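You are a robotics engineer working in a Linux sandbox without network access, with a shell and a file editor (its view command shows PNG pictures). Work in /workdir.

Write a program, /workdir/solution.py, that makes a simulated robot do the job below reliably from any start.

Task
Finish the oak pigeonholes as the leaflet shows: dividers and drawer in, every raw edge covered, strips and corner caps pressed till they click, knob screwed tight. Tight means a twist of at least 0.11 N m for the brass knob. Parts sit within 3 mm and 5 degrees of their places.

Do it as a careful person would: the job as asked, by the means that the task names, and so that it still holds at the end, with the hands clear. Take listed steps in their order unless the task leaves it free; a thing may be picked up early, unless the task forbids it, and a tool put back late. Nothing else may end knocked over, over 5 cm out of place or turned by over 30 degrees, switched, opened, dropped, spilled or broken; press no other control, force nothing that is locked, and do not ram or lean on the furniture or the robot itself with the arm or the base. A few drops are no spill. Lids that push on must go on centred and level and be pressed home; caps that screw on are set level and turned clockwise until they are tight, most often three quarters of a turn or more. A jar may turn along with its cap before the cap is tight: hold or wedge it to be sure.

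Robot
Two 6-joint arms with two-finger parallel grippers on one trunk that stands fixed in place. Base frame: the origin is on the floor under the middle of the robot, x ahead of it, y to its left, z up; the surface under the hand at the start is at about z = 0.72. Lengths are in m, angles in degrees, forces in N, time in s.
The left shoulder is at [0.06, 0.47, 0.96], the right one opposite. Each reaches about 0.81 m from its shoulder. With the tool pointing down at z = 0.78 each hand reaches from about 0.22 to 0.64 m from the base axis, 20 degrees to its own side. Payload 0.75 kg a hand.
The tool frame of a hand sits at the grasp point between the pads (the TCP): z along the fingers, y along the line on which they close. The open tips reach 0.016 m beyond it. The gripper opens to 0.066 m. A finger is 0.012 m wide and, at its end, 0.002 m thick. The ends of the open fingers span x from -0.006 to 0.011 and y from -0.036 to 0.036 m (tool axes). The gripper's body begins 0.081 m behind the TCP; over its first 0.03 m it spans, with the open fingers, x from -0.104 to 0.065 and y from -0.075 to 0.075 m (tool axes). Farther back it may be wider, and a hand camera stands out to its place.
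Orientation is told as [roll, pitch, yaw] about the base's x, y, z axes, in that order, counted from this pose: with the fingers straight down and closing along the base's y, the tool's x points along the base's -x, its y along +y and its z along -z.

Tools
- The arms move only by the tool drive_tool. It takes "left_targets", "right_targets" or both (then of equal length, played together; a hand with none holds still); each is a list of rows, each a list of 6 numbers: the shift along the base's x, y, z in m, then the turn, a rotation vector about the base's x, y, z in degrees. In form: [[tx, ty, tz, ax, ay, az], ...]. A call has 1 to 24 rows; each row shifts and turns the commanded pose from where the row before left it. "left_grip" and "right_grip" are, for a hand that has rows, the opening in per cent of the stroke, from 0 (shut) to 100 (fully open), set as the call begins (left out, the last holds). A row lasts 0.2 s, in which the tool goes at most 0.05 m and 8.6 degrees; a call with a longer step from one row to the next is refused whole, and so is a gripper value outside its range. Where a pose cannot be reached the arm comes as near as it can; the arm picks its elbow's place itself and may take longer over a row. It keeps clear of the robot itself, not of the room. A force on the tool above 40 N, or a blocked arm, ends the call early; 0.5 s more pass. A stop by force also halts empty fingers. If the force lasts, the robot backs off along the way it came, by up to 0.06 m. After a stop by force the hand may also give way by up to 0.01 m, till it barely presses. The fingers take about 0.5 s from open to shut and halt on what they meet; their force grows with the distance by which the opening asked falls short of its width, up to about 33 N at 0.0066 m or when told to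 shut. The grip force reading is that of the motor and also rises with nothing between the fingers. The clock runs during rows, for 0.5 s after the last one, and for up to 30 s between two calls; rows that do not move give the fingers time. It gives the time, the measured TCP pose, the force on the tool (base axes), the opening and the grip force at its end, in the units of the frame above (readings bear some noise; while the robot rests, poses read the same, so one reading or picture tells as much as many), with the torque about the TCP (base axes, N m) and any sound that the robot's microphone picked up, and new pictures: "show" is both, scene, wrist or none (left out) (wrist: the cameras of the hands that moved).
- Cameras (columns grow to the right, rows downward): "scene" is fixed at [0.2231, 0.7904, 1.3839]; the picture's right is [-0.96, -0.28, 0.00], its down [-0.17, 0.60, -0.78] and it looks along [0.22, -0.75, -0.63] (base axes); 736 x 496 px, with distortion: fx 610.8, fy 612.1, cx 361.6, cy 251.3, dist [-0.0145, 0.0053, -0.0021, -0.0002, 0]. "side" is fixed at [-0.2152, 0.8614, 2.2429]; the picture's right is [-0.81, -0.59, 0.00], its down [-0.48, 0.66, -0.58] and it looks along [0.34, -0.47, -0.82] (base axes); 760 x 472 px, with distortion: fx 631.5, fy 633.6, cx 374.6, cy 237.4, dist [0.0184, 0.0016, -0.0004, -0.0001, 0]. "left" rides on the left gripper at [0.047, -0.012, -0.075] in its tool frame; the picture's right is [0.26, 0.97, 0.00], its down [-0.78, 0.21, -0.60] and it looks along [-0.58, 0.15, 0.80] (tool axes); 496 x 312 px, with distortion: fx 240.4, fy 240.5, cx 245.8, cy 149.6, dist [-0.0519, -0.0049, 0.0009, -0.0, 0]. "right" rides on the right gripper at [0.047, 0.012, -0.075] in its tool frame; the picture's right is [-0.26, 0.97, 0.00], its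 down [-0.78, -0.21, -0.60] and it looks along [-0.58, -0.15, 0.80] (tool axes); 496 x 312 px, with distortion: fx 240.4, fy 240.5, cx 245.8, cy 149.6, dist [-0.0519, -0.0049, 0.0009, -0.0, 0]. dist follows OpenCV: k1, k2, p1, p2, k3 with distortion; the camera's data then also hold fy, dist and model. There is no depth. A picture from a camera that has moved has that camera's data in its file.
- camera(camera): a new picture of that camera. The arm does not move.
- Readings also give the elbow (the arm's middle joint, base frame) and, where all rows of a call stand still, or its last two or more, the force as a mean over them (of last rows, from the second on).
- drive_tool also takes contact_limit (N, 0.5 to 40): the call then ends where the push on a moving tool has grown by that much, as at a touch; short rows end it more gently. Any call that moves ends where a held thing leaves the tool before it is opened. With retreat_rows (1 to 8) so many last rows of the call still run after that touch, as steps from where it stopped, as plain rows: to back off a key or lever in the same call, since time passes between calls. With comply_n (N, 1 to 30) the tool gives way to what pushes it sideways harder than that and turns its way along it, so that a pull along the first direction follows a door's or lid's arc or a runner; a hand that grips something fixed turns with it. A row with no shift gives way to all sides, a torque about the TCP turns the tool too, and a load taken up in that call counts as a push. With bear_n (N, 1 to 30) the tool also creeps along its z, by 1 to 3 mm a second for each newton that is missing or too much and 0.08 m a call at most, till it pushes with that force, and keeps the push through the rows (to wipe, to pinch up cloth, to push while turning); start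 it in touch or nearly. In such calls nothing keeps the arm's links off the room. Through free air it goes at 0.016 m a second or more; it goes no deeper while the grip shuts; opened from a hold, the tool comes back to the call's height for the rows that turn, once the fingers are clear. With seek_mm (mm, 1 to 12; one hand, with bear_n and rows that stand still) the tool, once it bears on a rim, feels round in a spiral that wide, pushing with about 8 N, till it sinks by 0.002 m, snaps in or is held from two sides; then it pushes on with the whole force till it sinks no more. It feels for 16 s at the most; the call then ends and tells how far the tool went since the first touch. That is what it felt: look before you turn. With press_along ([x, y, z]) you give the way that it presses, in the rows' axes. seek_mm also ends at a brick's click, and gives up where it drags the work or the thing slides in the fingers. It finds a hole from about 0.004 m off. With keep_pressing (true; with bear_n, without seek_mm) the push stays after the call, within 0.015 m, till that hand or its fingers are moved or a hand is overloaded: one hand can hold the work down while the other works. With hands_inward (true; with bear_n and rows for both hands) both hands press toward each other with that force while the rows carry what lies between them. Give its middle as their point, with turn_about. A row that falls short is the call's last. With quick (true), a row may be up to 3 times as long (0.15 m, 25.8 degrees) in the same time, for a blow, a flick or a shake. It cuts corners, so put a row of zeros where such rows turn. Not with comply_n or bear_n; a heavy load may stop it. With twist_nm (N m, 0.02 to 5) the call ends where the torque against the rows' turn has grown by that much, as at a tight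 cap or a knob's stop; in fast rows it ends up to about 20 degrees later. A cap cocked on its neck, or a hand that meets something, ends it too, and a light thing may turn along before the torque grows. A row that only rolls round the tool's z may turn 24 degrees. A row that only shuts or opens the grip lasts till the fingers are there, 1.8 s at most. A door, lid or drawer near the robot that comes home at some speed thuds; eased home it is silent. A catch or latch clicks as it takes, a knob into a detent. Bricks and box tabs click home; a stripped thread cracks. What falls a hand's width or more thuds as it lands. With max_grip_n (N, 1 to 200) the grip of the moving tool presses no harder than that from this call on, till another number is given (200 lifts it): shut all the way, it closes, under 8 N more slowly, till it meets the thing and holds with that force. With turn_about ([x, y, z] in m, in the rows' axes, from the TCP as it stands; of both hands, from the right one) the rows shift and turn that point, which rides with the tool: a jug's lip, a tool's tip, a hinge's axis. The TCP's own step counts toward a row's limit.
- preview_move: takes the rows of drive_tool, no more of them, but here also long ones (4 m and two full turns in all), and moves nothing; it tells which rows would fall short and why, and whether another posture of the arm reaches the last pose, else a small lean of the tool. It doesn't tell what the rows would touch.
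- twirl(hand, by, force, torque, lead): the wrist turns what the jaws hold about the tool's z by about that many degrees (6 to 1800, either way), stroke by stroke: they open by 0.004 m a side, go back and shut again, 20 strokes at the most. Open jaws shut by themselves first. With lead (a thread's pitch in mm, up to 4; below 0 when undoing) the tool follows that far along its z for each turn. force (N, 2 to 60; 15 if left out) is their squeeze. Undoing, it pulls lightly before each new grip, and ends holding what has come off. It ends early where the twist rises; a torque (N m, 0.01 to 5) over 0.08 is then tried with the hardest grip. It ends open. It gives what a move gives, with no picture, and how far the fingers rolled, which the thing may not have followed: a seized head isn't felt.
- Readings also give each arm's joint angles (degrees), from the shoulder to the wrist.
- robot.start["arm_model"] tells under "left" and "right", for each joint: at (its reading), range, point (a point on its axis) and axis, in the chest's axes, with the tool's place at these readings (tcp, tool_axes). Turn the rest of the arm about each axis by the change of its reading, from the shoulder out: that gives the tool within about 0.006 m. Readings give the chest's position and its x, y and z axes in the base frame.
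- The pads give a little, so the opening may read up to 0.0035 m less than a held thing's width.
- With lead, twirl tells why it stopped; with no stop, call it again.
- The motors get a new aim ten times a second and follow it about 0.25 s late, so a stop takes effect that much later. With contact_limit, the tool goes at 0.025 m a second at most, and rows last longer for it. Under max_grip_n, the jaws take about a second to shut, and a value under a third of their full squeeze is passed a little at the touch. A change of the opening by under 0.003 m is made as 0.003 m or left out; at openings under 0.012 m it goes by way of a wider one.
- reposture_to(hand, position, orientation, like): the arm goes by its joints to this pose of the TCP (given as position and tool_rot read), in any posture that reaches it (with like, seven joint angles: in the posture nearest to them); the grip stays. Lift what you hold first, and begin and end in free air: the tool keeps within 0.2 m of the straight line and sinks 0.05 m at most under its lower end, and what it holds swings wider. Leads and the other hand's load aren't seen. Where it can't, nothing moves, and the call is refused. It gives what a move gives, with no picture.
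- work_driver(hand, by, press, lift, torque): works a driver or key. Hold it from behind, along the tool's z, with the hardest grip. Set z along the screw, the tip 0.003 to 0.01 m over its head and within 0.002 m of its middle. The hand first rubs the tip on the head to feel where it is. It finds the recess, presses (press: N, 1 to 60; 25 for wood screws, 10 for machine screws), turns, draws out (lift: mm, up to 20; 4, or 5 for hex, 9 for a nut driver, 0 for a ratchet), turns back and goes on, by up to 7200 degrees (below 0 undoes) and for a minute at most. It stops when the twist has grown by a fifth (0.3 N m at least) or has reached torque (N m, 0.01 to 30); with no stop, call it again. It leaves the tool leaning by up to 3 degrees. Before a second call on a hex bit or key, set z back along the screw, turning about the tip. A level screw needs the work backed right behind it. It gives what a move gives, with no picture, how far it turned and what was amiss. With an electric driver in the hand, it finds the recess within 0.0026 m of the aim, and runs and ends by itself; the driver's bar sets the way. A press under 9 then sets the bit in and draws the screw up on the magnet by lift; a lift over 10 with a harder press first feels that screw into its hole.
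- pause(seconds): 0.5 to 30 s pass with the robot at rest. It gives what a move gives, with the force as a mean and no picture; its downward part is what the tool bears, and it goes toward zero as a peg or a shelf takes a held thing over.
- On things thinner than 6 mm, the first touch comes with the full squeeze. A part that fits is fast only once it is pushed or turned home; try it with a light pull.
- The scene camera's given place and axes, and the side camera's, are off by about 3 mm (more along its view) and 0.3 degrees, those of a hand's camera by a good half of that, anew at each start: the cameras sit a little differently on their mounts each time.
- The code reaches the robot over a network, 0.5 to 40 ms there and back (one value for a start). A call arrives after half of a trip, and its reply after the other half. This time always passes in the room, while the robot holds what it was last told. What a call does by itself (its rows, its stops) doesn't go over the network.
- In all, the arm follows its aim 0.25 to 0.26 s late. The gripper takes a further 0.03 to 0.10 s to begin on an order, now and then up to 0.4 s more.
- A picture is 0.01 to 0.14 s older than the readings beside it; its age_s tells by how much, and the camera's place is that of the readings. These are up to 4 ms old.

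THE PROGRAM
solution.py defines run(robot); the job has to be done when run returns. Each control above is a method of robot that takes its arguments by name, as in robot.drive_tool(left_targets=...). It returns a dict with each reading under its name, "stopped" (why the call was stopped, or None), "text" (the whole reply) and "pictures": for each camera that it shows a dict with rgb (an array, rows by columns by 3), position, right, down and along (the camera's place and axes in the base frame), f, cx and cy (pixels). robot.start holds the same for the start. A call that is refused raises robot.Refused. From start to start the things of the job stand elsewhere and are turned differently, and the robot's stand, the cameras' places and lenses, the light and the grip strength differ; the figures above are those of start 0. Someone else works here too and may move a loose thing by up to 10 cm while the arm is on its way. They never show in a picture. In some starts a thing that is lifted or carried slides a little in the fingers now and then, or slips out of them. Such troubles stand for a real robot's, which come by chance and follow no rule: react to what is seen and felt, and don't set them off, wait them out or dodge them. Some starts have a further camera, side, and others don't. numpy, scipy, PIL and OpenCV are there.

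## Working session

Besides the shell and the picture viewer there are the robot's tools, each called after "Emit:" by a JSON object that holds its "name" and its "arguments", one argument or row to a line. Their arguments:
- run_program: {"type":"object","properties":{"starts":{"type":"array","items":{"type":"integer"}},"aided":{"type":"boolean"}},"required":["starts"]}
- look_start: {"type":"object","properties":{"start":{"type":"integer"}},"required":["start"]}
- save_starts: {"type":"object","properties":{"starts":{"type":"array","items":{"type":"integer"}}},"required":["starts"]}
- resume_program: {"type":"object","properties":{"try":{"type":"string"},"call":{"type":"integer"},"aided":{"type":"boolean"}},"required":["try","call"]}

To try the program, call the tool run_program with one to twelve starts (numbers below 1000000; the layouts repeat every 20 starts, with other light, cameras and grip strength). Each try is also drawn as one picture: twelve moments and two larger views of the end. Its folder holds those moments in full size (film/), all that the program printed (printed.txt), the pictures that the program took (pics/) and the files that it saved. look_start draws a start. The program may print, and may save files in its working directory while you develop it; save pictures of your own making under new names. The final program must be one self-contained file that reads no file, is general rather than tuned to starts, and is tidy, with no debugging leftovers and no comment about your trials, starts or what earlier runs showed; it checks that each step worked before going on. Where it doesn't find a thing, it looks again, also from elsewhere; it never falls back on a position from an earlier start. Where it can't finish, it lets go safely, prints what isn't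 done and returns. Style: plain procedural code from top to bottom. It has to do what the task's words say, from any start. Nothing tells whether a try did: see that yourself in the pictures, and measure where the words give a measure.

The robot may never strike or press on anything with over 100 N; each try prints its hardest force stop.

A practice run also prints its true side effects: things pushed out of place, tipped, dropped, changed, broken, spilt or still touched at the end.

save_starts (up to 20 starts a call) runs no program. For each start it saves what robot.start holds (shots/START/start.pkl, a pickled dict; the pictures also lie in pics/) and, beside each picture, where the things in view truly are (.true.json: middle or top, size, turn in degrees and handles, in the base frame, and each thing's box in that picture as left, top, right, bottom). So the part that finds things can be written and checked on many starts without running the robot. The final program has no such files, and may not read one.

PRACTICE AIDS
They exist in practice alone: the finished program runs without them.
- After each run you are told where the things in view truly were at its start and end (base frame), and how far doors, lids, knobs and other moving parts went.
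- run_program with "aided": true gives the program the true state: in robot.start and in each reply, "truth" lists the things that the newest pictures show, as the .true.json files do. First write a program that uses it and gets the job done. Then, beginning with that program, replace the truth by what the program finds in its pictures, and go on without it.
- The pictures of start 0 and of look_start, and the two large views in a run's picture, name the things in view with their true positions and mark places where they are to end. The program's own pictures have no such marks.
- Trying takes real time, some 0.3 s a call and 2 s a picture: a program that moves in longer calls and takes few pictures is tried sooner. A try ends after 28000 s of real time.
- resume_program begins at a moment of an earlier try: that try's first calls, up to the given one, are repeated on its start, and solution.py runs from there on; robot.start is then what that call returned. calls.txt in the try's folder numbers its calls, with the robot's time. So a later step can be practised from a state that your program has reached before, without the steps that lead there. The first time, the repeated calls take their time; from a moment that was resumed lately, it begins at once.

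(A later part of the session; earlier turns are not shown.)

```bash
cd /workdir; cat src/a_head.py src/b_paint.py src/b_shapes.py
```

```text
"""Assembles the oak pigeonholes with two arms, guided by the hand cameras.

Lengths are in mm and poses are 4 x 4 matrices.  The kit frame lies on the
packing board under the middle of the carcass: x toward the carcass's TOP,
z up.  Each picture is matched against a drawing of the kit, which tells where
the camera and the part in the fingers really are.
"""
import cv2
import numpy as np
from scipy import ndimage
from scipy.spatial.transform import Rotation


class Trouble(Exception):
    """A step did not work."""


# ---------------------------------------------------------------- poses

def pose(x=0.0, y=0.0, z=0.0, yaw=0.0, pitch=0.0, roll=0.0):
    T = np.eye(4)
    T[:3, :3] = Rotation.from_euler("ZYX", [yaw, pitch, roll], degrees=True).as_matrix()
    T[:3, 3] = x, y, z
    return T


def inv(T):
    out = np.eye(4)
    out[:3, :3] = T[:3, :3].T
    out[:3, 3] = -T[:3, :3].T @ T[:3, 3]
    return out


def apply(T, points):
    return np.asarray(points, float) @ T[:3, :3].T + T[:3, 3]


def from_step(v):
    """The pose of a shift (mm) and a rotation vector (degrees)."""
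    T = np.eye(4)
    T[:3, :3] = Rotation.from_rotvec(np.radians(v[3:6])).as_matrix()
    T[:3, 3] = v[:3]
    return T


def to_step(T):
    return np.r_[T[:3, 3], np.degrees(Rotation.from_matrix(T[:3, :3]).as_rotvec())]


def step_map(T):
    """Turns a small step in the frame T into the same step in T's parent frame."""
    R = T[:3, :3]
    A = np.zeros((6, 6))
    A[:3, :3] = A[3:, 3:] = R
    A[:3, 3:] = np.radians(np.cross(T[:3, 3], R.T).T)
    return A


def spread(*sigmas):
    return np.diag(np.square(np.array(sigmas, float)))


# ---------------------------------------------------------------- paints and shapes

(NOTHING, ROBOT, TABLE, BOARD, BOARD_SIDE, BRACKET, REST, OAK, RAW, RAW_SIDE, SLOT, HOLE, WHITE, LABEL,
 STRIP, STRIP_SIDE, BRASS, BRASS_SIDE, FRONT, GREY, INSIDE) = range(21)
COLOURS = np.array([(133, 114, 90), (30, 28, 26), (124, 89, 59), (131, 98, 66), (101, 70, 43), (117, 83, 54),
                    (46, 30, 16), (68, 44, 26), (181, 139, 93), (112, 80, 50), (90, 62, 36), (38, 22, 10),
                    (184, 160, 137), (209, 171, 102), (105, 67, 42), (54, 32, 15), (139, 92, 24), (103, 60, 10),
                    (127, 88, 58), (135, 112, 93), (74, 62, 50)], float)
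COLOUR_AXES = np.array([(0.33, 0.34, 0.33), (2.0, -2.0, 0.0), (0.5, 0.5, -1.0)])
MIN_CONTRAST = 0.3
EDGE_WORTH = 0.5


def block(a, b, paints, cuts=(), radius=0.0):
    """A box between two corners, with the paints of its x, y and z faces and the boxes cut out of it."""
    cuts = [(np.minimum(p, q), np.maximum(p, q), np.array(inner)) for p, q, inner in cuts]
    return np.minimum(a, b), np.maximum(a, b), np.array(paints), cuts, radius


def make_shape(blocks, discs=()):
    """A rigid shape of blocks and level discs, with points along all its edges."""
    boxes = {}
    for lo, hi, _, cuts, radius in blocks:
        boxes[tuple(lo), tuple(hi)] = radius
        boxes.update({(tuple(p), tuple(q)): 0.0 for p, q, _ in cuts})
    lines = []
    for corners, radius in boxes.items():
        corners = np.array(corners, float)
        for axis in range(3):
            u, v = (axis + 1) % 3, (axis + 2) % 3
            length = corners[1, axis] - corners[0, axis]
            if not 2 * radius + 1 < length < 2000:
                continue
            count = COUNT(length)
            for i, j in ((0, 0), (0, 1), (1, 0), (1, 1)):
                points = np.zeros((count, 3))
                points[:, u], points[:, v] = corners[i, u], corners[j, v]
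                points[:, axis] = corners[0, axis] + radius + (np.arange(count) + 0.5) / count * (length - 2 * radius)
                faces = [np.eye(3)[u] * (2 * i - 1), np.eye(3)[v] * (2 * j - 1)]
                lines.append((points, np.tile(np.eye(3)[axis] * length / count, (count, 1)),
                              np.tile(faces, (count, 1, 1)), np.full(count, radius)))
    for centre, radius, _ in discs:
        angle = np.arange(24) * np.pi / 12
        out = np.c_[np.cos(angle), np.sin(angle), 0 * angle]
        lines.append((centre + radius * out, np.cross([0, 0, 1], out) * radius * np.pi / 12,
                      np.stack([out, out], 1), 0 * angle))
    points, steps, faces, radii = (np.concatenate(column) for column in zip(*lines))
    return {"blocks": blocks, "discs": [(np.array(c, float), r, p) for c, r, p in discs], "points": points,
            "steps": steps, "faces": faces, "radii": radii, "lottery": np.arange(len(points)) * 0.618034 % 1}



# ---------------------------------------------------------------- the drawing of the kit

RIM = 90.0
SIDES = [(s, t) for s in (-1, 1) for t in (-1, 1)]


def carcass_shape():
    groove, slot, cuts = [RAW_SIDE, RAW_SIDE, WHITE], [SLOT] * 3, []
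    for s, t in SIDES:
        cuts.append(((s * 94, t * 47.5 - 8.5, 6), (s * 97, t * 47.5 + 8.5, RIM), groove))
        cuts.append(((t * 32 - 6.5, s * 134.45, 6), (t * 32 + 6.5, s * 137.45, RIM), groove))
    for s in (-1, 1):
        cuts.append(((s * 102 - 2.5, -122.5, RIM - 9), (s * 102 + 2.5, 122.5, RIM), slot))
        cuts.append(((-82, s * 142.45 - 2.5, RIM - 9), (82, s * 142.45 + 2.5, RIM), slot))
    hollow = ((-94, -134.45, 6), (94, 134.45, RIM), [OAK, OAK, WHITE])
    return make_shape([block((-110, -150.45, 0), (110, 150.45, RIM), [OAK, OAK, RAW], cuts + [hollow] + cuts[:8]),
                       block((25, -25, 6), (75, 25, 6.1), [LABEL] * 3)],
                      [((s * 102, t * 142.45, RIM), 3.4, HOLE) for s, t in SIDES])


def divider_shape(length, thickness, slot, grooved):
    """The origin of every part is the middle of its top face."""
    y = thickness / 2
    cuts = [((t * 32 - 6.5, s * y, -84), (t * 32 + 6.5, s * (y - 3), 0), [RAW_SIDE] * 3) for s, t in SIDES if grooved]
    cuts.append(((-slot / 2, -2.5, -9), (slot / 2, 2.5, 0), [SLOT] * 3))
    return make_shape([block((-length / 2, -y, -84), (length / 2, y, 0), [RAW_SIDE, OAK, RAW], cuts)])


def strip_shape(length, width):
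    return make_shape([block((-length / 2, -width / 2, -STRIP_HEAD), (length / 2, width / 2, 0),
                             [STRIP_SIDE, STRIP_SIDE, STRIP], radius=1.0)])


def cap_shape():
    return make_shape([block((-8, -8, -10), (8, 8, 0), [BRASS_SIDE, BRASS_SIDE, BRASS], radius=1.0)])


def drawer_shape():
    hollow = ((-34.5, -23, -88), (34.5, 27, -16), [INSIDE] * 3)
    return make_shape([block((-38.5, -27, -12), (38.5, 27, 0), [OAK, OAK, FRONT], radius=0.5),
                       block((-38.4, -26.9, -92), (38.4, 26.9, -12), [GREY] * 3, [hollow])],
                      [((0, 0, 0), 3.2, HOLE)])


def knob_shape():
    return make_shape([block((-3, -3, -20), (3, 3, -10), [BRASS_SIDE] * 3)], [((0, 0, -6), 12, BRASS)])


def board_shape(strips):
    blocks = [block((-175, -430, -18), (175, 430, 0), [BOARD_SIDE, BOARD_SIDE, BOARD]),
              block((-180, -3000, -40), (3000, 3000, -18), [TABLE] * 3)]
    for s, t in SIDES:
        corner = (s * 122.8, t * 163.2, 0)
        blocks.append(block(corner, (s * 81.4, t * 151.9, 12), [RAW_SIDE, RAW_SIDE, BRACKET]))
        blocks.append(block(corner, (s * 111.5, t * 121.8, 12), [RAW_SIDE, RAW_SIDE, BRACKET]))
    for part in strips:
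        (x, y, top), (length, width, _) = part["nest"][:3, 3], part["size"]
        reach = np.array([length / 2 - 3, width / 2 - 3])
        blocks.append(block(np.r_[(x, y) - reach, 0], np.r_[(x, y) + reach, top - STRIP_HEAD], [REST] * 3))
    return make_shape(blocks)


STRIP_HEAD = 8.0


def kit_parts():
    """Each part's kind, size, shape, nest on the packing board and home in the carcass."""
    parts = {}

    def add(name, kind, size, shape, nest, home):
        parts[name] = {"name": name, "kind": kind, "size": size, "shape": shape, "nest": nest, "home": home}

    upright, short = divider_shape(192.8, 16, 164, True), divider_shape(83.7, 12, 55, False)
    add("right upright", "divider", (192.8, 16, 84), upright, pose(50, 340, 72), pose(0, -47.5, RIM))
    add("left upright", "divider", (192.8, 16, 84), upright, pose(50, 390, 72), pose(0, 47.5, RIM))
    add("right divider", "divider", (83.7, 12, 84), short, pose(105, 240, 72), pose(32, -94.95, RIM, 90))
    add("middle divider", "divider", (83.7, 12, 84), short, pose(105, 290, 72), pose(-32, 0, RIM, 90))
    add("left divider", "divider", (83.7, 12, 84), short, pose(-5, 290, 72), pose(32, 94.95, RIM, 90))
    corners = {"far right": (1, -1), "near right": (-1, -1), "far left": (1, 1), "near left": (-1, 1)}
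    for i, (corner, (s, t)) in enumerate(corners.items()):
        add(corner + " cap", "cap", (16, 16, 18), cap_shape(), pose(-115, 390 - 42 * i, 10),
            pose(s * 102, t * 142.45, RIM + 10))
    top = RIM + STRIP_HEAD
    for i, (wall, s) in enumerate({"far": 1, "near": -1}.items()):
        add(wall + " strip", "strip", (268, 16, 14), strip_shape(268, 16), pose(-5, -205 - 39 * i, 16),
            pose(s * 102, 0, top, 90))
    walls = {"left wall": 142.45, "left upright": 47.5, "right upright": -47.5, "right wall": -142.45}
    for i, (wall, y) in enumerate(walls.items()):
        add(wall + " strip", "strip", (187, 16, 14), strip_shape(187, 16), pose(-55, -283 - 39 * i, 16),
            pose(0, y, top))
    for i, divider in enumerate(["left divider", "middle divider", "right divider"]):
        add(divider + " strip", "strip", (78, 12, 14), strip_shape(78, 12), pose(110, -283 - 39 * i, 16),
            parts[divider]["home"] @ pose(z=STRIP_HEAD))
    add("drawer", "drawer", (77, 54, 92), drawer_shape(), pose(-10, 225, 92), pose(-66, 0, 98, -90))
    add("knob", "knob", (24, 24, 30), knob_shape(), pose(-115, 205, 22), pose(-66, 0, 120))
    return parts


def kit_bodies(parts):
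    """The shapes of the kit as it is packed, with their poses."""
    bodies = {"board": (board_shape([p for p in parts.values() if p["kind"] == "strip"]), pose()),
              "carcass": (carcass_shape(), pose())}
    bodies.update({name: (part["shape"], part["nest"]) for name, part in parts.items()})
    return bodies
```

```bash
cd /workdir; cat src/c_vision.py src/d_kin.py
```

```text
# ---------------------------------------------------------------- pictures

def read_picture(picture):
    """What the matching needs of a picture: lens, stated pose, colours, the robot's own pixels."""
    rgb = np.asarray(picture["rgb"], np.float32)
    soft = cv2.GaussianBlur(rgb, (0, 0), 1.3)
    red, green, blue = soft[..., 0], soft[..., 1], soft[..., 2]
    robot = ((red < 75) & (red - blue < 0.30 * red + 2.5)).astype(np.uint8)
    robot = cv2.morphologyEx(robot, cv2.MORPH_OPEN, np.ones((5, 5), np.uint8))
    stated = np.eye(4)
    stated[:3, :3] = Rotation.from_matrix(np.array([picture[k] for k in ("right", "down", "along")]).T).as_matrix()
    stated[:3, 3] = np.array(picture["position"]) * 1000
    return {"rgb": rgb, "stated": stated, "size": np.array(rgb.shape[1::-1]),
            "robot": cv2.dilate(robot, np.ones((3, 3), np.uint8)).astype(np.float32),
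            "f": np.array([picture["f"], picture.get("fy", picture["f"])]),
            "centre": np.array([picture["cx"], picture["cy"]]),
            "dist": np.array(picture.get("dist", np.zeros(5)), float)}


def distort(view, xy):
    k1, k2, p1, p2, k3 = view["dist"]
    x, y = xy[..., 0], xy[..., 1]
    r2 = np.minimum(x * x + y * y, 3.0)
    gain = 1 + r2 * (k1 + r2 * (k2 + r2 * k3))
    return np.stack([x * gain + 2 * p1 * x * y + p2 * (r2 + 2 * x * x),
                     y * gain + 2 * p2 * x * y + p1 * (r2 + 2 * y * y)], -1)


def project(view, points):
    """Pixels of points that are given in the camera's frame."""
    return distort(view, points[..., :2] / np.maximum(points[..., 2:], 1.0)) * view["f"] + view["centre"]


def rays_of(view, pixels):
    wanted = (pixels - view["centre"]) / view["f"]
    xy = wanted.copy()
    for _ in range(7):
        xy += wanted - distort(view, xy)
    return np.concatenate([xy, np.ones_like(xy[..., :1])], -1)


def sample(image, pixels):
    flat = np.asarray(pixels, np.float32).reshape(len(pixels), -1, 2)
    out = [cv2.remap(image, part[..., 0], part[..., 1], cv2.INTER_LINEAR, borderMode=cv2.BORDER_REPLICATE)
           for part in np.array_split(flat, len(flat) // 30000 + 1)]
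    return np.concatenate(out).reshape(pixels.shape[:-1] + image.shape[2:])


def in_frame(view, pixels, margin):
    return np.all((pixels > margin) & (pixels < view["size"] - 1 - margin), -1)


# ---------------------------------------------------------------- drawing the kit

def slabs(origin, inverse, lo, hi):
    a, b = (lo - origin) * inverse, (hi - origin) * inverse
    return np.minimum(a, b), np.maximum(a, b)


def cast(bodies, camera, rays):
    """Depth and paint that each ray of the camera meets first, and the index of that body."""
    depth = np.full(len(rays), 1e9)
    paint = np.full(len(rays), NOTHING)
    owner = np.full(len(rays), -1)
    for index, (shape, T) in enumerate(bodies.values()):
        local = inv(T) @ camera
        origin, way = local[:3, 3], rays @ local[:3, :3].T
        inverse = 1 / np.where(np.abs(way) < 1e-9, 1e-9, way)
        for lo, hi, paints, cuts, _ in shape["blocks"]:
            near, far = slabs(origin, inverse, lo, hi)
            enter, leave = near.max(1), far.min(1)
            hit = np.flatnonzero((enter < leave) & (enter > 0) & (enter < depth))
            if not len(hit):
                continue
            enter, leave, met = enter[hit], leave[hit], paints[near[hit].argmax(1)]
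            for cut_lo, cut_hi, cut_paints in cuts:
                near, far = slabs(origin, inverse[hit], cut_lo, cut_hi)
                inside = (near.max(1) < enter + 1e-4) & (far.min(1) > enter)
                enter = np.where(inside, far.min(1), enter)
                met = np.where(inside, cut_paints[far.argmin(1)], met)
            good = (enter < leave - 1e-4) & (enter < depth[hit])
            depth[hit[good]], paint[hit[good]], owner[hit[good]] = enter[good], met[good], index
        for centre, radius, disc_paint in shape["discs"]:
            at = (centre[2] - origin[2]) * inverse[:, 2]
            off = origin[:2] + at[:, None] * way[:, :2] - centre[:2]
            good = (at > 0) & (at < depth + 0.3) & (np.hypot(*off.T) < radius)
            depth[good], paint[good], owner[good] = at[good], disc_paint, index
    return depth, paint, owner


def outline(view, bodies, camera, wanted, spacing):
    """Points along the visible edges of the wanted bodies, with the change of colour across each."""
    found = []
    for name in wanted:
        index, (shape, T) = list(bodies).index(name), bodies[name]
        to_camera = inv(camera) @ T
        points = apply(to_camera, shape["points"])
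        pixels = project(view, points)
        along = project(view, points + shape["steps"] @ to_camera[:3, :3].T) - pixels
        length = np.hypot(*along.T) + 1e-9
        chosen = shape["lottery"] < length / spacing
        ids = np.flatnonzero(chosen & (points[:, 2] > 15) & in_frame(view, pixels, 2))
        along = along[ids] / length[ids, None]
        found.append((np.full(len(ids), index), ids, points[ids], pixels[ids], along[:, ::-1] * [1, -1],
                      apply(to_camera, shape["points"][ids] - rounding(shape, ids, inv(to_camera)[:3, 3]))))
    body, ids, sharp, pixels, normal, points = (np.concatenate(column) for column in zip(*found))
    probes = pixels + np.array([-0.35, 0.35, -1.6, 1.6])[:, None, None] * normal
    depth, paint, owner = (a.reshape(4, -1) for a in cast(bodies, camera, rays_of(view, probes.reshape(-1, 2))))
    slack = 1.0 + 0.012 * sharp[:, 2]
    own = (owner[:2] == body) & (np.abs(depth[:2] - sharp[:, 2]) < slack)
    seen = own.any(0) & (depth[:2].min(0) > sharp[:, 2] - 2 * slack) & (paint[0] != paint[1])
    seen &= (paint[2] == paint[0]) & (paint[3] == paint[1]) & (paint[:2] != ROBOT).all(0)
    edges = {"body": body, "id": ids, "point": points, "normal": normal, "before": paint[0], "after": paint[1],
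             "pixel": project(view, points)}
    return {key: value[seen] for key, value in edges.items()}


def rounding(shape, ids, eye):
    """How far the visible line of a rounded edge lies inside the sharp corner."""
    a, b = shape["faces"][ids, 0], shape["faces"][ids, 1]
    to_eye = eye - shape["points"][ids]
    ea, eb = np.sum(to_eye * a, 1, keepdims=True), np.sum(to_eye * b, 1, keepdims=True)
    way = np.where(ea * eb < 0, np.abs(eb) * a + np.abs(ea) * b, a + b)
    way /= np.linalg.norm(way, axis=1, keepdims=True) + 1e-9
    return shape["radii"][ids, None] * (a + b - way)


# ---------------------------------------------------------------- matching edges

def edge_profiles(view, edges, reach):
    """How well each step across each edge fits the colours that should meet there (0 to 1)."""
    steps = np.arange(-reach - 1.5, reach + 1.6, 0.5)
    normal = edges["normal"][:, None]
    line = edges["pixel"][:, None] + steps[:, None] * normal
    tangent = normal[..., ::-1] * [1, -1]
    colour = sum(sample(view["rgb"], line + k * tangent) for k in (-1.5, -0.5, 0.5, 1.5)) / 4
    colour = ndimage.gaussian_filter1d(colour, 1.0, axis=1)
    before, after = colour[:, :-6], colour[:, 6:]
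    change = (np.log(after + 12) - np.log(before + 12)) @ COLOUR_AXES.T
    expected = (np.log(COLOURS[edges["after"]] + 12) - np.log(COLOURS[edges["before"]] + 12)) @ COLOUR_AXES.T
    size = np.linalg.norm(expected, axis=1)[:, None] + 1e-9
    along = np.einsum("nsk,nk->ns", change, expected) / size
    agreement = np.clip(along / (np.linalg.norm(change, axis=2) + 1e-6), 0, 1)
    fit = np.tanh(np.maximum(along, 0) / (0.45 * size + 0.1)) * agreement ** 2
    slope = np.linalg.norm(colour[:, 4:-2] - colour[:, 2:-4], axis=2)
    blind = (sample(view["robot"], line) > 0) | ~in_frame(view, line, 1)
    blind = ndimage.maximum_filter1d(blind, 7, axis=1)[:, 3:-3]
    return steps[3:-3], np.where(blind, 0, fit), slope, blind


def edge_candidates(view, edges, reach, count):
    """The best few places across each edge: offsets in pixels, their fit, and whether the edge is hidden."""
    steps, fit, slope, blind = edge_profiles(view, edges, reach)
    left, mid, right = slope[:, :-2], slope[:, 1:-1], slope[:, 2:]
    score = np.where((mid > left) & (mid >= right), fit[:, 1:-1], 0)
    offset = steps[1:-1] + 0.25 * np.clip((left - right) / np.minimum(left + right - 2 * mid, -1e-6), -1, 1)
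    best = np.argsort(-score, 1)[:, :count]
    return np.take_along_axis(offset, best, 1), np.take_along_axis(score, best, 1), blind[:, len(steps) // 2]


def edge_jacobian(view, edges, frame):
    """Pixels that each edge moves across itself per step of a frame (given in the camera's) that carries it."""
    points = edges["point"]
    pull = np.stack([np.sum((project(view, points + 0.01 * axis) - edges["pixel"]) * edges["normal"], 1) / 0.01
                     for axis in np.eye(3)], 1) @ frame[:3, :3]
    return np.c_[pull, np.radians(np.cross(apply(inv(frame), points), pull))]


def solve_edges(jacobian, offsets, scores, mean, prior, search):
    """The step that lays most edges on candidates, and the information gained."""
    values, vectors = np.linalg.eigh(prior)
    root = vectors * np.sqrt(np.maximum(values, 0))
    J, offsets = jacobian @ root, offsets - (jacobian @ mean)[:, None]
    sway = np.sqrt(np.mean(np.sum(J * J, 1)))
    starts = np.linalg.lstsq(root, -mean, rcond=1e-6)[0][None]
    widths = [1.2, 0.8, 0.6, 0.6]
    if search:
        starts = np.r_[starts, np.random.default_rng(0).normal(size=(search, len(mean)))]
        widths = list(np.geomspace(max(0.3 * sway, 1.5), 0.8, 9)) + [0.6]
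    for width in widths:
        miss = offsets - (starts @ J.T)[..., None]
        near = scores * np.exp(-0.5 * (miss / width) ** 2)
        merit = EDGE_WORTH * near.max(2).sum(1) - 0.5 * np.sum(starts ** 2, 1)
        keep = np.argsort(-merit)[:max(12, len(starts) // 4)]
        share = near[keep] / (near[keep].sum(2, keepdims=True) + 0.25) * scores * EDGE_WORTH / width ** 2
        weight = share.sum(2)
        H = (J.T * weight[:, None]) @ J + np.eye(len(mean))
        starts = np.linalg.solve(H, ((share * offsets).sum(2) @ J)[..., None])[..., 0]
    return mean + root @ starts[0], (jacobian.T * weight[0]) @ jacobian


def match(view, bodies, camera, wanted, frame, prior, carried):
    """Corrects a frame (given in the kit's) so that the wanted bodies' edges fit the picture.

    The frame carries the camera or the wanted bodies.  Gives the step in that
    frame, the information on it, the share of edges that fit and their number.
    """
    total, info, share, count = np.eye(4), np.zeros((6, 6)), 0.0, 0
    rounds = [(True, 8.0), (True, 6.0), (False, 4.0), (False, 4.0)]
    for number, (search, spacing) in enumerate(rounds):
        motion = frame @ total @ inv(frame)
        eye = motion @ camera if carried == "camera" else camera
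        placed = {name: (shape, motion @ T if carried == "bodies" and name in wanted else T)
                  for name, (shape, T) in bodies.items()}
        edges = outline(view, placed, eye, wanted, spacing)
        contrast = np.log((COLOURS[edges["after"]] + 12) / (COLOURS[edges["before"]] + 12)) @ COLOUR_AXES.T
        edges = {key: value[np.linalg.norm(contrast, axis=1) > MIN_CONTRAST] for key, value in edges.items()}
        if len(edges["id"]) < 6:
            return np.zeros(6), np.zeros((6, 6)), 0.0, 0
        jacobian = edge_jacobian(view, edges, inv(eye) @ frame @ total) * (-1 if carried == "camera" else 1)
        sway = np.sqrt(np.mean(np.sum(jacobian @ prior * jacobian, 1)))
        reach = np.ceil(np.clip(3 * sway, 4, [60, 10, 4, 4][number]))
        offsets, scores, hidden = edge_candidates(view, edges, reach, int(2 + reach // 12))
        tries = int(np.clip(8 * sway ** 1.5, 20, 600) if number == 0 else 20) if search else 0
        step, info = solve_edges(jacobian, offsets, scores, -to_step(total), prior, tries)
        total = total @ from_step(step)
        fits = ((np.abs(offsets - (jacobian @ step)[:, None]) < 1.0) & (scores > 0.3)).any(1)
        count, share = fits.sum(), fits.sum() / max(np.sum(~hidden | fits), 1)
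    return to_step(total), info, share, count


# ---------------------------------------------------------------- the arms' joints

JOINTS = [0, 1, 3, 4, 5, 6]
SOFTNESS = np.array([0.0, 0.15, 0.12, 0.35, 0.35, 0.35])
FRICTION = np.array([0.18, 0.70, 0.42, 0.12, 0.12, 0.27])
DOWN = np.diag([-1.0, 1.0, -1.0, 1.0])


def arm_geometry(start, hand):
    model = start["arm_model"][hand]
    chest = np.array(start["chest position"])
    tool = np.eye(4)
    tool[:3, :3] = Rotation.from_matrix(np.array(model["tool_axes"]).T).as_matrix()
    tool[:3, 3] = (model["tcp"] + chest) * 1000
    axes = np.array(model["axis"])[JOINTS]
    return {"at": np.array(model["at"])[JOINTS], "range": np.array(model["range"])[JOINTS], "tool": tool,
            "points": (np.array(model["point"])[JOINTS] + chest) * 1000,
            "axes": axes / np.linalg.norm(axes, axis=1, keepdims=True)}


def forward(geometry, joints):
    """The tool's pose, its motion (mm, degrees; base axes) per degree of each joint, and the joints' places."""
    turns = Rotation.from_rotvec(geometry["axes"] * np.radians(joints - geometry["at"])[:, None]).as_matrix()
    T, axes, points = np.eye(4), [], []
    for turn, axis, point in zip(turns, geometry["axes"], geometry["points"]):
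        axes.append(T[:3, :3] @ axis)
        points.append(apply(T, point))
        link = np.eye(4)
        link[:3, :3], link[:3, 3] = turn, point - turn @ point
        T = T @ link
    T, axes, points = T @ geometry["tool"], np.array(axes), np.array(points)
    return T, np.r_[np.radians(np.cross(axes, T[:3, 3] - points)).T, axes.T], points


def gap(target, T):
    """The shift and turn, in the parent's axes, from the pose T to the target."""
    turn = Rotation.from_matrix(target[:3, :3] @ T[:3, :3].T).as_rotvec()
    return np.r_[target[:3, 3] - T[:3, 3], np.degrees(turn)]


def inverse(geometry, target, joints):
    """Joint angles for a pose, and by how much they miss it."""
    joints = np.array(joints, float)
    for _ in range(60):
        T, J, _ = forward(geometry, joints)
        miss = gap(target, T)
        if np.abs(miss).max() < 1e-3:
            break
        step = np.linalg.solve(J.T @ J + 1e-4 * np.eye(6), J.T @ miss)
        joints += step / max(1.0, np.abs(step).max() / 12)
        joints[2] = max(joints[2], 14.0)
    return joints, np.abs(miss).max()


def read_tool(reply, hand):
    return pose(*np.array(reply[hand + "_position"]) * 1000, *reply[hand + "_tool_rot"][::-1]) @ DOWN



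def droop(geometry, joints):
    """By how many degrees the arm's own weight holds each joint behind its aim."""
    T, J, points = forward(geometry, joints)
    torque = np.zeros(6)
    for carriers, mass, centre in ((2, 0.8, (points[1] + points[2]) / 2), (4, 0.7, (points[2] + points[4]) / 2),
                                   (6, 1.0, apply(T, (-20, 10, -120)))):
        lever = np.cross(centre - points[:carriers], (0, 0, 9.81e-3 * mass))
        torque[:carriers] += np.sum(lever * J[3:, :carriers].T, 1)
    return SOFTNESS * torque
```

```bash
cd /workdir; cat src/e_track.py src/f_move.py
```

```text
# ---------------------------------------------------------------- where the hands really are

BASE, OFFSETS, MOUNT, LOCAL = (slice(i, i + 6) for i in range(0, 24, 6))
LOCAL_SPREAD = spread(0.6, 0.6, 0.6, 0.14, 0.14, 0.14)
FINGER_HULLS = [np.array([(-1.5, 0, 16), (8.3, 0, 16), (8.3, 2, 16), (-1.5, 2, 16), (-28, 7, -60), (-28, 30, -60),
                          (22, 6, -50), (22, 30, -50)], float),
                np.array([(x, y, z) for x, z in ((20, -44), (31, -52), (31, -66), (0, -66)) for y in (7, 30)], float)]
FINGER_LINES = np.array([[(-2.64, 0.22, 12), (-19.39, 4.78, -35)], [(9.03, 3.45, 12), (18.52, 23.6, -35)]])
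TIP = np.array([3.4, 0.0, 15.8])


def new_arm(start, hand):
    """An arm's readings, and the errors that lie between them and its true pose in the kit's frame."""
    geometry, tool = arm_geometry(start, hand), read_tool(start, hand)
    joints = inverse(geometry, tool, np.array(start[hand + "_joint angles"])[JOINTS])[0]
    cov = spread(4, 4, 4, 0.4, 0.4, 0.4, 0.5, 0.7, 0.9, 2, 2, 1.5, 1.2, 1.2, 1.8, 0.2, 0.2, 0.2, 0, 0, 0, 0, 0, 0)
    cov[LOCAL, LOCAL] = LOCAL_SPREAD
    return {"hand": hand, "geometry": geometry, "joints": joints, "width": start[hand + "_grip_width"] * 1000,
            "base": pose(), "offsets": np.zeros(6), "local": np.zeros(6), "cov": cov,
            "mount": inv(tool) @ read_picture(start["pictures"][hand])["stated"],
            "aim": forward(geometry, joints + droop(geometry, joints))[0], "slack": np.zeros(6),
            "held": None, "grasp": pose()}


def tool_pose(arm):
    return arm["base"] @ forward(arm["geometry"], arm["joints"] + arm["offsets"])[0] @ from_step(arm["local"])


def joints_for(arm, target, near):
    """The joint readings at which the tool truly has this pose, and by how much they miss it."""
    wanted = inv(arm["base"]) @ target @ inv(from_step(arm["local"]))
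    joints, miss = inverse(arm["geometry"], wanted, near + arm["offsets"])
    return joints - arm["offsets"], miss


def take_readings(cell, reply):
    """Follows both arms to their new readings; what was learnt for one spot fades as a hand leaves it."""
    cell["reply"] = reply
    for hand, arm in cell["arms"].items():
        tool = read_tool(reply, hand)
        moved = gap(tool, forward(arm["geometry"], arm["joints"])[0])
        kept = np.exp(-np.linalg.norm(moved[:3]) / 250 - np.linalg.norm(moved[3:]) / 60 - 0.01)
        arm["joints"] = inverse(arm["geometry"], tool, np.array(reply[hand + "_joint angles"])[JOINTS])[0]
        arm["width"] = reply[hand + "_grip_width"] * 1000
        arm["local"] *= kept
        arm["cov"][LOCAL] *= kept
        arm["cov"][:, LOCAL] *= kept
        arm["cov"][LOCAL, LOCAL] += (1 - kept ** 2) * LOCAL_SPREAD
        if arm["held"]:
            place_body(cell, arm["held"], tool_pose(arm) @ arm["grasp"])


def place_body(cell, name, T):
    cell["bodies"][name] = (cell["bodies"][name][0], T)


def camera_errors(arm):
    """How each of the arm's errors moves its camera, as a step in the camera's frame."""
    T, J, _ = forward(arm["geometry"], arm["joints"] + arm["offsets"])
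    from_tool = step_map(inv(arm["mount"]))
    in_tool = np.r_[T[:3, :3].T @ J[:3], T[:3, :3].T @ J[3:]]
    return np.c_[step_map(inv(tool_pose(arm) @ arm["mount"])), from_tool @ in_tool, np.eye(6), from_tool]


def correct_arm(arm, H, step, info):
    """Spreads a measured step over the arm's errors (a Kalman update)."""
    cov, prior = arm["cov"], H @ arm["cov"] @ H.T
    info = np.linalg.solve(np.eye(6) + info @ spread(0.15, 0.15, 0.15, 0.05, 0.05, 0.05), info)
    change = cov @ H.T @ np.linalg.solve(prior, step)
    cov -= cov @ H.T @ np.linalg.solve(np.eye(6) + info @ prior, info) @ H @ cov
    arm["cov"] = (cov + cov.T) / 2
    arm["base"] = from_step(change[BASE]) @ arm["base"]
    arm["offsets"] += change[OFFSETS]
    arm["mount"] = arm["mount"] @ from_step(change[MOUNT])
    arm["local"] += change[LOCAL]


def finger_points(arm, points, side):
    """Points of one finger in the camera's frame."""
    return apply(inv(arm["mount"]), (points + (0, arm["width"] / 2, 0)) * (1, side, 1))


def hand_view(arm, picture):
    """A hand camera's picture with its own fingers masked."""
    view = read_picture(picture)
    fingers = np.zeros(view["robot"].shape, np.uint8)
    for side in (-1, 1):
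        for hull in FINGER_HULLS:
            mixes = np.linspace(hull[:, None], hull[None], 5).reshape(-1, 3)
            pixels = project(view, finger_points(arm, mixes, side))
            cv2.fillConvexPoly(fingers, cv2.convexHull(np.round(pixels).astype(np.int32)), 1)
    view["robot"] = np.maximum(view["robot"], cv2.dilate(fingers, np.ones((3, 3), np.uint8)))
    return view


def calibrate_mount(arm, picture):
    """Finds how the camera sits on the hand from the outline of the fingers."""
    view = read_picture(picture)
    view["robot"][:] = 0
    for reach, tries in ((14, 60), (4, 0)):
        points, normals = [], []
        for side in (-1, 1):
            middle = project(view, finger_points(arm, FINGER_LINES.mean((0, 1)), side))
            for ends in FINGER_LINES:
                line = finger_points(arm, np.linspace(*ends, 30), side)
                pixels = project(view, line)
                normal = np.gradient(pixels, axis=0)[:, ::-1] * (1, -1)
                normal *= np.sign(normal[15] @ (pixels[15] - middle)) / np.hypot(*normal.T)[:, None]
                points.append(line)
                normals.append(normal)
        points = np.concatenate(points)
        edges = {"point": points, "pixel": project(view, points), "normal": np.concatenate(normals),
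                 "before": np.full(len(points), ROBOT), "after": np.full(len(points), TABLE)}
        offsets, scores, _ = edge_candidates(view, edges, reach, 3)
        step, info = solve_edges(-edge_jacobian(view, edges, pose()), offsets, scores, np.zeros(6),
                                 arm["cov"][MOUNT, MOUNT], tries)
        arm["mount"] = arm["mount"] @ from_step(step)
    correct_arm(arm, np.eye(24)[MOUNT], np.zeros(6), info / 4)


def locate_hand(cell, arm, view, wanted):
    """Corrects the arm's pose from a picture of things whose poses are known; tells whether they fitted."""
    H = camera_errors(arm)
    camera = tool_pose(arm) @ arm["mount"]
    step, info, share, count = match(view, cell["bodies"], camera, wanted, camera, H @ arm["cov"] @ H.T, "camera")
    good = share > 0.5 and count > 30
    if good:
        correct_arm(arm, H, step, info)
        if arm["held"]:
            place_body(cell, arm["held"], tool_pose(arm) @ arm["grasp"])
    NOTE("hand", arm["hand"], step, round(share, 2), count)
    return good


# ---------------------------------------------------------------- moving

def shifted(T, step):
    """The pose after a shift and a turn about its own origin, both in the parent's axes."""
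    out = from_step(np.asarray(step, float))
    out[:3, :3] = out[:3, :3] @ T[:3, :3]
    out[:3, 3] += T[:3, 3]
    return out


def between(start, end, stride, turn):
    """Poses along the straight way, at most a stride (mm) and a turn (degrees) apart."""
    way = gap(end, start)
    count = max(1, int(np.ceil(max(np.linalg.norm(way[:3]) / stride, np.linalg.norm(way[3:]) / turn))))
    return [shifted(start, way * (i + 1) / count) for i in range(count)]


def send(cell, arm, aims, **options):
    """Commands these poses (base frame) row by row; gives the reply."""
    rows, last = [], arm["aim"]
    for aim in aims:
        for T in between(last, aim, 49, 8.5):
            rows.append((gap(T, last) * (1e-3, 1e-3, 1e-3, 1, 1, 1)).tolist())
            last = T
    if "grip" in options:
        options[arm["hand"] + "_grip"] = float(np.clip(options.pop("grip") / 0.66, 0, 100))
    for first in range(0, len(rows), 24):
        reply = cell["robot"].drive_tool(**{arm["hand"] + "_targets": rows[first:first + 24]}, **options)
        take_readings(cell, reply)
        if reply["stopped"]:
            break
    arm["aim"] = last
    if reply["stopped"] or "bear_n" in options:
        arm["slack"] = np.zeros(6)
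        rest_aim(arm, 1.0)
    return reply


def rest_aim(arm, trust):
    """Draws the remembered aim toward the one that explains where the free arm has come to rest."""
    joints = arm["joints"] + droop(arm["geometry"], arm["joints"]) + FRICTION * arm["slack"]
    arm["aim"] = shifted(arm["aim"], trust * gap(forward(arm["geometry"], joints)[0], arm["aim"]))


def aims_along(arm, path):
    """The aims that lead the joints along this path in spite of their droop and friction."""
    aims, last = [], arm["joints"]
    for joints in path:
        turning = np.abs(joints - last) > 0.04
        arm["slack"] = np.where(turning, np.sign(joints - last), arm["slack"])
        last = np.where(turning, joints, last)
        aims.append(forward(arm["geometry"], joints + droop(arm["geometry"], joints) + FRICTION * arm["slack"])[0])
    return aims


def joint_path(arm, targets, stride, turn):
    path, T = [arm["joints"]], tool_pose(arm)
    for target in targets:
        for T in between(T, target, stride, turn):
            joints, miss = joints_for(arm, T, path[-1])
            low, high = arm["geometry"]["range"].T
            if miss > 0.1 or joints[2] < 22 or np.any(joints < low + 2) or np.any(joints > high - 2):
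                raise Trouble(f"the {arm['hand']} arm can't reach {np.round(target[:3, 3])}")
            path.append(joints)
    return path[1:]


def move(cell, arm, *targets, stride=35.0, turn=7.0, free=True, **options):
    """Takes the tool through these true poses of the kit's frame along straight lines."""
    aims = aims_along(arm, joint_path(arm, targets, stride, turn))
    reply = send(cell, arm, aims + aims[-1:], **options)
    if free and not reply["stopped"]:
        rest_aim(arm, 0.8)
    NOTE("move", arm["hand"], gap(tool_pose(arm), targets[-1]), reply["stopped"])
    return reply


def set_grip(cell, arm, width, **options):
    return send(cell, arm, [arm["aim"]], grip=width, **options)


def picture_from(cell, arm):
    reply = send(cell, arm, [arm["aim"]], show="wrist")
    return hand_view(arm, reply["pictures"][arm["hand"]])


def tool_at(point, yaw, lean=0.0):
    """The tool's pose with its fingertips at this point; a positive lean points them along the yaw's direction."""
    return pose(*point, yaw, -lean) @ DOWN @ pose(*-TIP)
```

```bash
cd /workdir; cat dev/common.py dev/harness.py dev/lib0.py dev/mk.py dev/view.py; cat tmp/e2.py tmp/e3.py
```

```text
def START(robot):
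    parts=kit_parts()
    cell={'robot':Proxy(robot),'reply':robot.start,'parts':parts,'bodies':kit_bodies(parts),'arms':{h:new_arm(robot.start,h) for h in('left','right')}}
    for h,a in cell['arms'].items():
        a['base']=inv(pose(453,-15,738)); calibrate_mount(a,robot.start['pictures'][h])
    return cell
def LOOK(cell,arm,tag=''):
    v=picture_from(cell,arm)
    locate_hand(cell,arm,v,[n for n in cell['bodies'] if n not in(cell['arms']['left']['held'],cell['arms']['right']['held'],'knob','drawer')])
    if arm['held']:
        T=tool_pose(arm); F=T@pose(*TIP)
        step,info,share,count=match(v,cell['bodies'],T@arm['mount'],[arm['held']],F,spread(1,.7,1,1.5,2,1),'bodies')
        print('   in hand',step,round(share,2),count,np.sqrt(np.diag(np.linalg.inv(info+np.linalg.inv(spread(1,.7,1,1.5,2,1))))))
        if share>.4:
            arm['grasp']=pose(*TIP)@from_step(step)@inv(pose(*TIP))@arm['grasp']; place_body(cell,arm['held'],T@arm['grasp'])
    SNAP(cell,tag)
    return v
def PICK(cell,arm,name,depth,yaw=0,lean=0,along=0,gap_=14,up=None):
    P=cell['bodies'][name][1]; part=cell['parts'][name]
    G=P@tool_at((along,0,-depth),yaw,lean); top=G[2,3]
    move(cell,arm,shifted(G,[0,0,200-top,0,0,0]),grip=part['size'][1]+gap_)
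    move(cell,arm,shifted(G,[0,0,depth+35,0,0,0])); LOOK(cell,arm)
    move(cell,arm,shifted(G,[0,0,depth+8,0,0,0]),stride=15)
    move(cell,arm,G,stride=8); LOOK(cell,arm)
    r=set_grip(cell,arm,0); print('grip',arm['width'],r[arm['hand']+'_grasp_force'],gap(tool_pose(arm),G))
    g=inv(tool_pose(arm))@P; print('grasp',to_step(g)); g[1,3]=0
    arm['held']=name; arm['grasp']=g; LOOK(cell,arm)
    move(cell,arm,shifted(tool_pose(arm),[0,0,25,0,0,0]),stride=8); LOOK(cell,arm)
    move(cell,arm,shifted(G,[0,0,(up or 200)-top,0,0,0])); LOOK(cell,arm)
    return G
# dev-only: logging proxy, checkpoints
import pickle,time,copy,os
np.set_printoptions(precision=2,suppress=True,linewidth=190)
DEV={'n':0,'looks':[],'cell':None,'t0':time.time(),'verbose':True}
def NOTE(*a): print('  ',DEV['n'],*a)
class Proxy:
    def __init__(s,robot): s._r=robot; s.start=robot.start; s.Refused=robot.Refused
    def __getattr__(s,name):
        f=getattr(s._r,name)
        def call(**k):
            r=f(**k); DEV['n']+=1
            ex=[l for l in r['text'].split('\n') if not l.startswith(('left_','right_','chest','clock','left joints','right joints'))]
            if ex and name!='camera': print('  *',DEV['n'],name,ex)
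            DEV['last']=r
            with open('replies.pkl','ab') as o: pickle.dump((DEV['n'],name,k,r),o)
            return r
        return call
def slim(cell):
    return copy.deepcopy({k:v for k,v in cell.items() if k not in('robot','reply','bodies','parts')})|{'poses':{n:b[1].copy() for n,b in cell['bodies'].items()}}
def SNAP(cell,tag=''):
    with open('states.pkl','ab') as o: pickle.dump((DEV['n'],tag,slim(cell)),o)
def CHECK(cell,tag):
    SNAP(cell,'CHECK '+tag); print('== CHECK',tag,'call',DEV['n'],'clock',cell['reply']['clock'],'real',round(time.time()-DEV['t0']))
def stream(path):
    with open(path,'rb') as f:
        while True:
            try: yield pickle.load(f)
            except EOFError: return
def fatten(s):
    parts=kit_parts(); B=kit_bodies(parts); cell=copy.deepcopy(s); poses=cell.pop('poses')
    cell['parts']=parts; cell['bodies']={n:(B[n][0],poses[n]) for n in poses}
    return cell
def RESUME(robot,run,call):
    import glob
    d=glob.glob(f'/workdir/runs/{run}*')[0]
    s=[s for n,t,s in stream(d+'/states.pkl') if n==call][-1]
    cell=fatten(s); cell['robot']=Proxy(robot); cell['reply']=robot.start; DEV['n']=call
    return cell
import glob
_cnt={'rec':None,'play':None}
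def COUNT(length):
    if _cnt['play'] is not None: return next(_cnt['play'])
    c=int(length/1.5)+1
    if _cnt['rec'] is not None: _cnt['rec'].append(c)
    return c
for _f in sorted(glob.glob('/workdir/src/*.py')): exec(compile(open(_f).read(),_f,'exec'))
np.set_printoptions(precision=2,suppress=True,linewidth=170)
KIT0=pose(453,-15,738)
def overlay(view,bodies,camera,k=1.5,wanted=None,label=None,spacing=3,mask=False):
    e=outline(view,bodies,camera,wanted or list(bodies),spacing)
    rgb=view['rgb'].astype(np.uint8)[...,::-1].copy()
    if mask: rgb[view['robot']>0,0]=120
    im=cv2.resize(rgb,None,fx=k,fy=k,interpolation=cv2.INTER_CUBIC)
    if len(e['id']):
        off,sc,hid=edge_candidates(view,e,4,2)
        ok=((np.abs(off)<1)&(sc>.3)).any(1)
        for p,o,h in zip(e['pixel'],ok,hid):
            q=np.round((p+.5)*k-.5).astype(int)
            if not h: im[q[1]:q[1]+(2 if k>1.2 else 1),q[0]:q[0]+(2 if k>1.2 else 1)]=(0,255,0) if o else (255,0,255)
    if label: cv2.putText(im,label,(5,20),0,.6,(0,0,255),2)
    return im
def grid(ims,cols,name='/workdir/tmp/m.png'):
    ims=list(ims); H=max(i.shape[0] for i in ims); W=max(i.shape[1] for i in ims)
    ims=[np.pad(i,((0,H-i.shape[0]),(0,W-i.shape[1]),(0,0))) for i in ims]
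    while len(ims)%cols: ims.append(ims[0]*0)
    cv2.imwrite(name,np.vstack([np.hstack(ims[j:j+cols]) for j in range(0,len(ims),cols)]))
exec(open('/workdir/dev/harness.py').read())
def rundir(run): return glob.glob(f'/workdir/runs/{run}*')[0]
def replies(run): return {n:(name,k,r) for n,name,k,r in stream(rundir(run)+'/replies.pkl')}
def states(run): return {n:s for n,t,s in stream(rundir(run)+'/states.pkl')}
import sys,glob
src=''.join(open(f).read() for f in sorted(glob.glob('/workdir/src/*.py')))
src=src.replace('COUNT(length)','int(length / 1.5) + 1')
open('/workdir/solution.py','w').write(src+'\n\n'+open('/workdir/dev/harness.py').read()+'\n\n'+open(sys.argv[1]).read())
import sys; sys.path.insert(0,'/workdir/dev')
from lib0 import *
run=sys.argv[1]; k=float(sys.argv[2]); cols=int(sys.argv[3]); Rp=replies(run); S=states(run); ims=[]
args=sys.argv[4:]
crop=None
if args and args[0].startswith('crop='): crop=[int(x) for x in args.pop(0)[5:].split(',')]
ids=[]
for a in args:
    raw=a.endswith('r'); a=a.rstrip('r')
    if '-' in a:
        lo,hi=map(int,a.split('-')); ids+=[(n,raw) for n in sorted(Rp) if lo<=n<=hi and Rp[n][2]['pictures']]
    else: ids.append((int(a),raw))
for n,raw in ids:
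    for h,p in Rp[n][2]['pictures'].items():
        if raw or n not in S or h not in('left','right'):
            im=cv2.resize(p['rgb'][...,::-1],None,fx=k,fy=k,interpolation=cv2.INTER_CUBIC)
        else:
            c=fatten(S[n]); a=c['arms'][h]
            im=overlay(hand_view(a,p),c['bodies'],tool_pose(a)@a['mount'],k)
        if crop: im=im[int(crop[1]*k):int(crop[3]*k),int(crop[0]*k):int(crop[2]*k)].copy()
        cv2.putText(im,f'{n}{h[0]}',(5,20),0,.6,(0,0,255),2); ims.append(im)
grid(ims,cols)
exec(open('/workdir/dev/common.py').read())
def foot(cell,A,name):
    return to_step(inv(cell['parts'][name]['home']@pose(z=0))@cell['bodies'][name][1]@pose(z=-84))
def run(robot):
    cell=START(robot); L,R=cell['arms']['left'],cell['arms']['right']
    move(cell,R,tool_at((-80,-260,200),0)); LOOK(cell,R)
    move(cell,L,tool_at((-80,300,200),0)); LOOK(cell,L)
    move(cell,L,tool_at((-60,200,160),-45)); LOOK(cell,L)
    move(cell,R,tool_at((-110,-90,150),45,15)); LOOK(cell,R)
    name='left upright'; H=cell['parts'][name]['home']
    G=PICK(cell,L,name,30,lean=15,up=190)
    def at(x,y,z,roll=0,pitch=0,yaw=0): return H@pose(x,y,z,yaw,pitch,roll)@pose(z=84)@inv(L['grasp'])
    move(cell,L,at(0,0,40)); LOOK(cell,L); LOOK(cell,R)
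    CHECK(cell,'held')
    def rep(t): print('>>',t,foot(cell,L,name),cell['reply']['left_force'],cell['reply']['clock'])
    for k,(x,y) in enumerate([(0,0),(0,0),(1.5,0),(0,1.5),(-1.5,-1.5)]):
        move(cell,L,at(x,y,25)); LOOK(cell,L); LOOK(cell,R)
        move(cell,L,at(x,y,3),stride=6); rep('hover')
        move(cell,L,at(x,y,-3),stride=3,free=False); rep('touch'); LOOK(cell,R)
        if foot(cell,L,name)[2]>-1.5:
            r=send(cell,L,[L['aim']]*3,bear_n=6,seek_mm=3,press_along=[0,0,-1]); rep('seek'); LOOK(cell,R)
        else:
            move(cell,L,at(0,0,-20),stride=5,free=False); rep('deeper')
        move(cell,L,at(0,0,25),stride=12)
    LOOK(cell,L); LOOK(cell,R)
    CHECK(cell,'end')
exec(open('/workdir/dev/common.py').read())
def run(robot):
    cell=START(robot); L,R=cell['arms']['left'],cell['arms']['right']
    move(cell,R,tool_at((-80,-260,200),0)); LOOK(cell,R)
    move(cell,L,tool_at((-80,300,200),0)); LOOK(cell,L)
    out=[]; rng=np.random.default_rng(0)
    for A,p,yaw,lean in((L,(-102,100,90),0,0),(R,(-102,-100,90),0,0),(R,(102,-100,90),45,20)):
        T=tool_at(p,yaw,lean); h=A['hand']
        move(cell,A,shifted(T,[0,0,60,0,0,0])); LOOK(cell,A)
        move(cell,A,shifted(T,[0,0,20,0,0,0]),grip=10)
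        move(cell,A,shifted(T,[0,0,-3,0,0,0]),stride=5,free=False)
        q0=A['joints'].copy(); G=A['geometry']; sl=A['slack'].copy()
        def go(F,dq=np.zeros(6),pic=False):
            J=forward(G,q0)[1]; tau=J[:3].T@np.array(F)*180/np.pi/1000
            qa=q0+droop(G,q0)+FRICTION*sl+np.array([.15,.15,.12,.35,.35,.35])*tau+dq
            r=send(cell,A,[forward(G,qa)[0]]*4)
            q=A['joints']; J=forward(G,q)[1]
            t=J[:3].T@np.array(r[h+'_mean force'])*180/np.pi/1000+J[3:].T@np.array(r[h+'_ft_torque'])
            print(F,dq,'lag',qa-q-droop(G,q),'tau',-t,r[h+'_mean force'],gap(tool_pose(A),T))
            out.append((h,qa,q.copy(),t,r[h+'_mean force']))
            if pic: LOOK(cell,A)
        for f in(0,4,8,12,16,20,24): go([0,0,-f],pic=f in(0,24))
        for j in(0,3,4,5):
            for a in(1,-1): go([0,0,-24],np.eye(6)[j]*a*(.8 if j==0 else 1.5))
        for f in(24,16,8,0): go([0,0,-f])
        move(cell,A,shifted(T,[0,0,40,0,0,0]),stride=10)
        # contact stop test
        r=send(cell,A,[shifted(A['aim'],[0,0,-60,0,0,0])],contact_limit=8); print('stop at',gap(tool_pose(A),T))
        M=read_tool(r,h); A['aim']=M
        r=send(cell,A,[M]*3); print('after still',gap(tool_pose(A),T),r[h+'_mean force'])
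        r=send(cell,A,[shifted(M,[0,0,50,0,0,0])]*3); print('after 50 up',gap(read_tool(r,h),M),'model',gap(forward(G,A['joints']+droop(G,A['joints']))[0],A['aim']))
        A['slack']=np.zeros(6); rest_aim(A,1)
        move(cell,A,tool_at((-80,260*(1 if h=='left' else -1),200),0),grip=66)
    pickle.dump(out,open('stiff.pkl','wb'))
```

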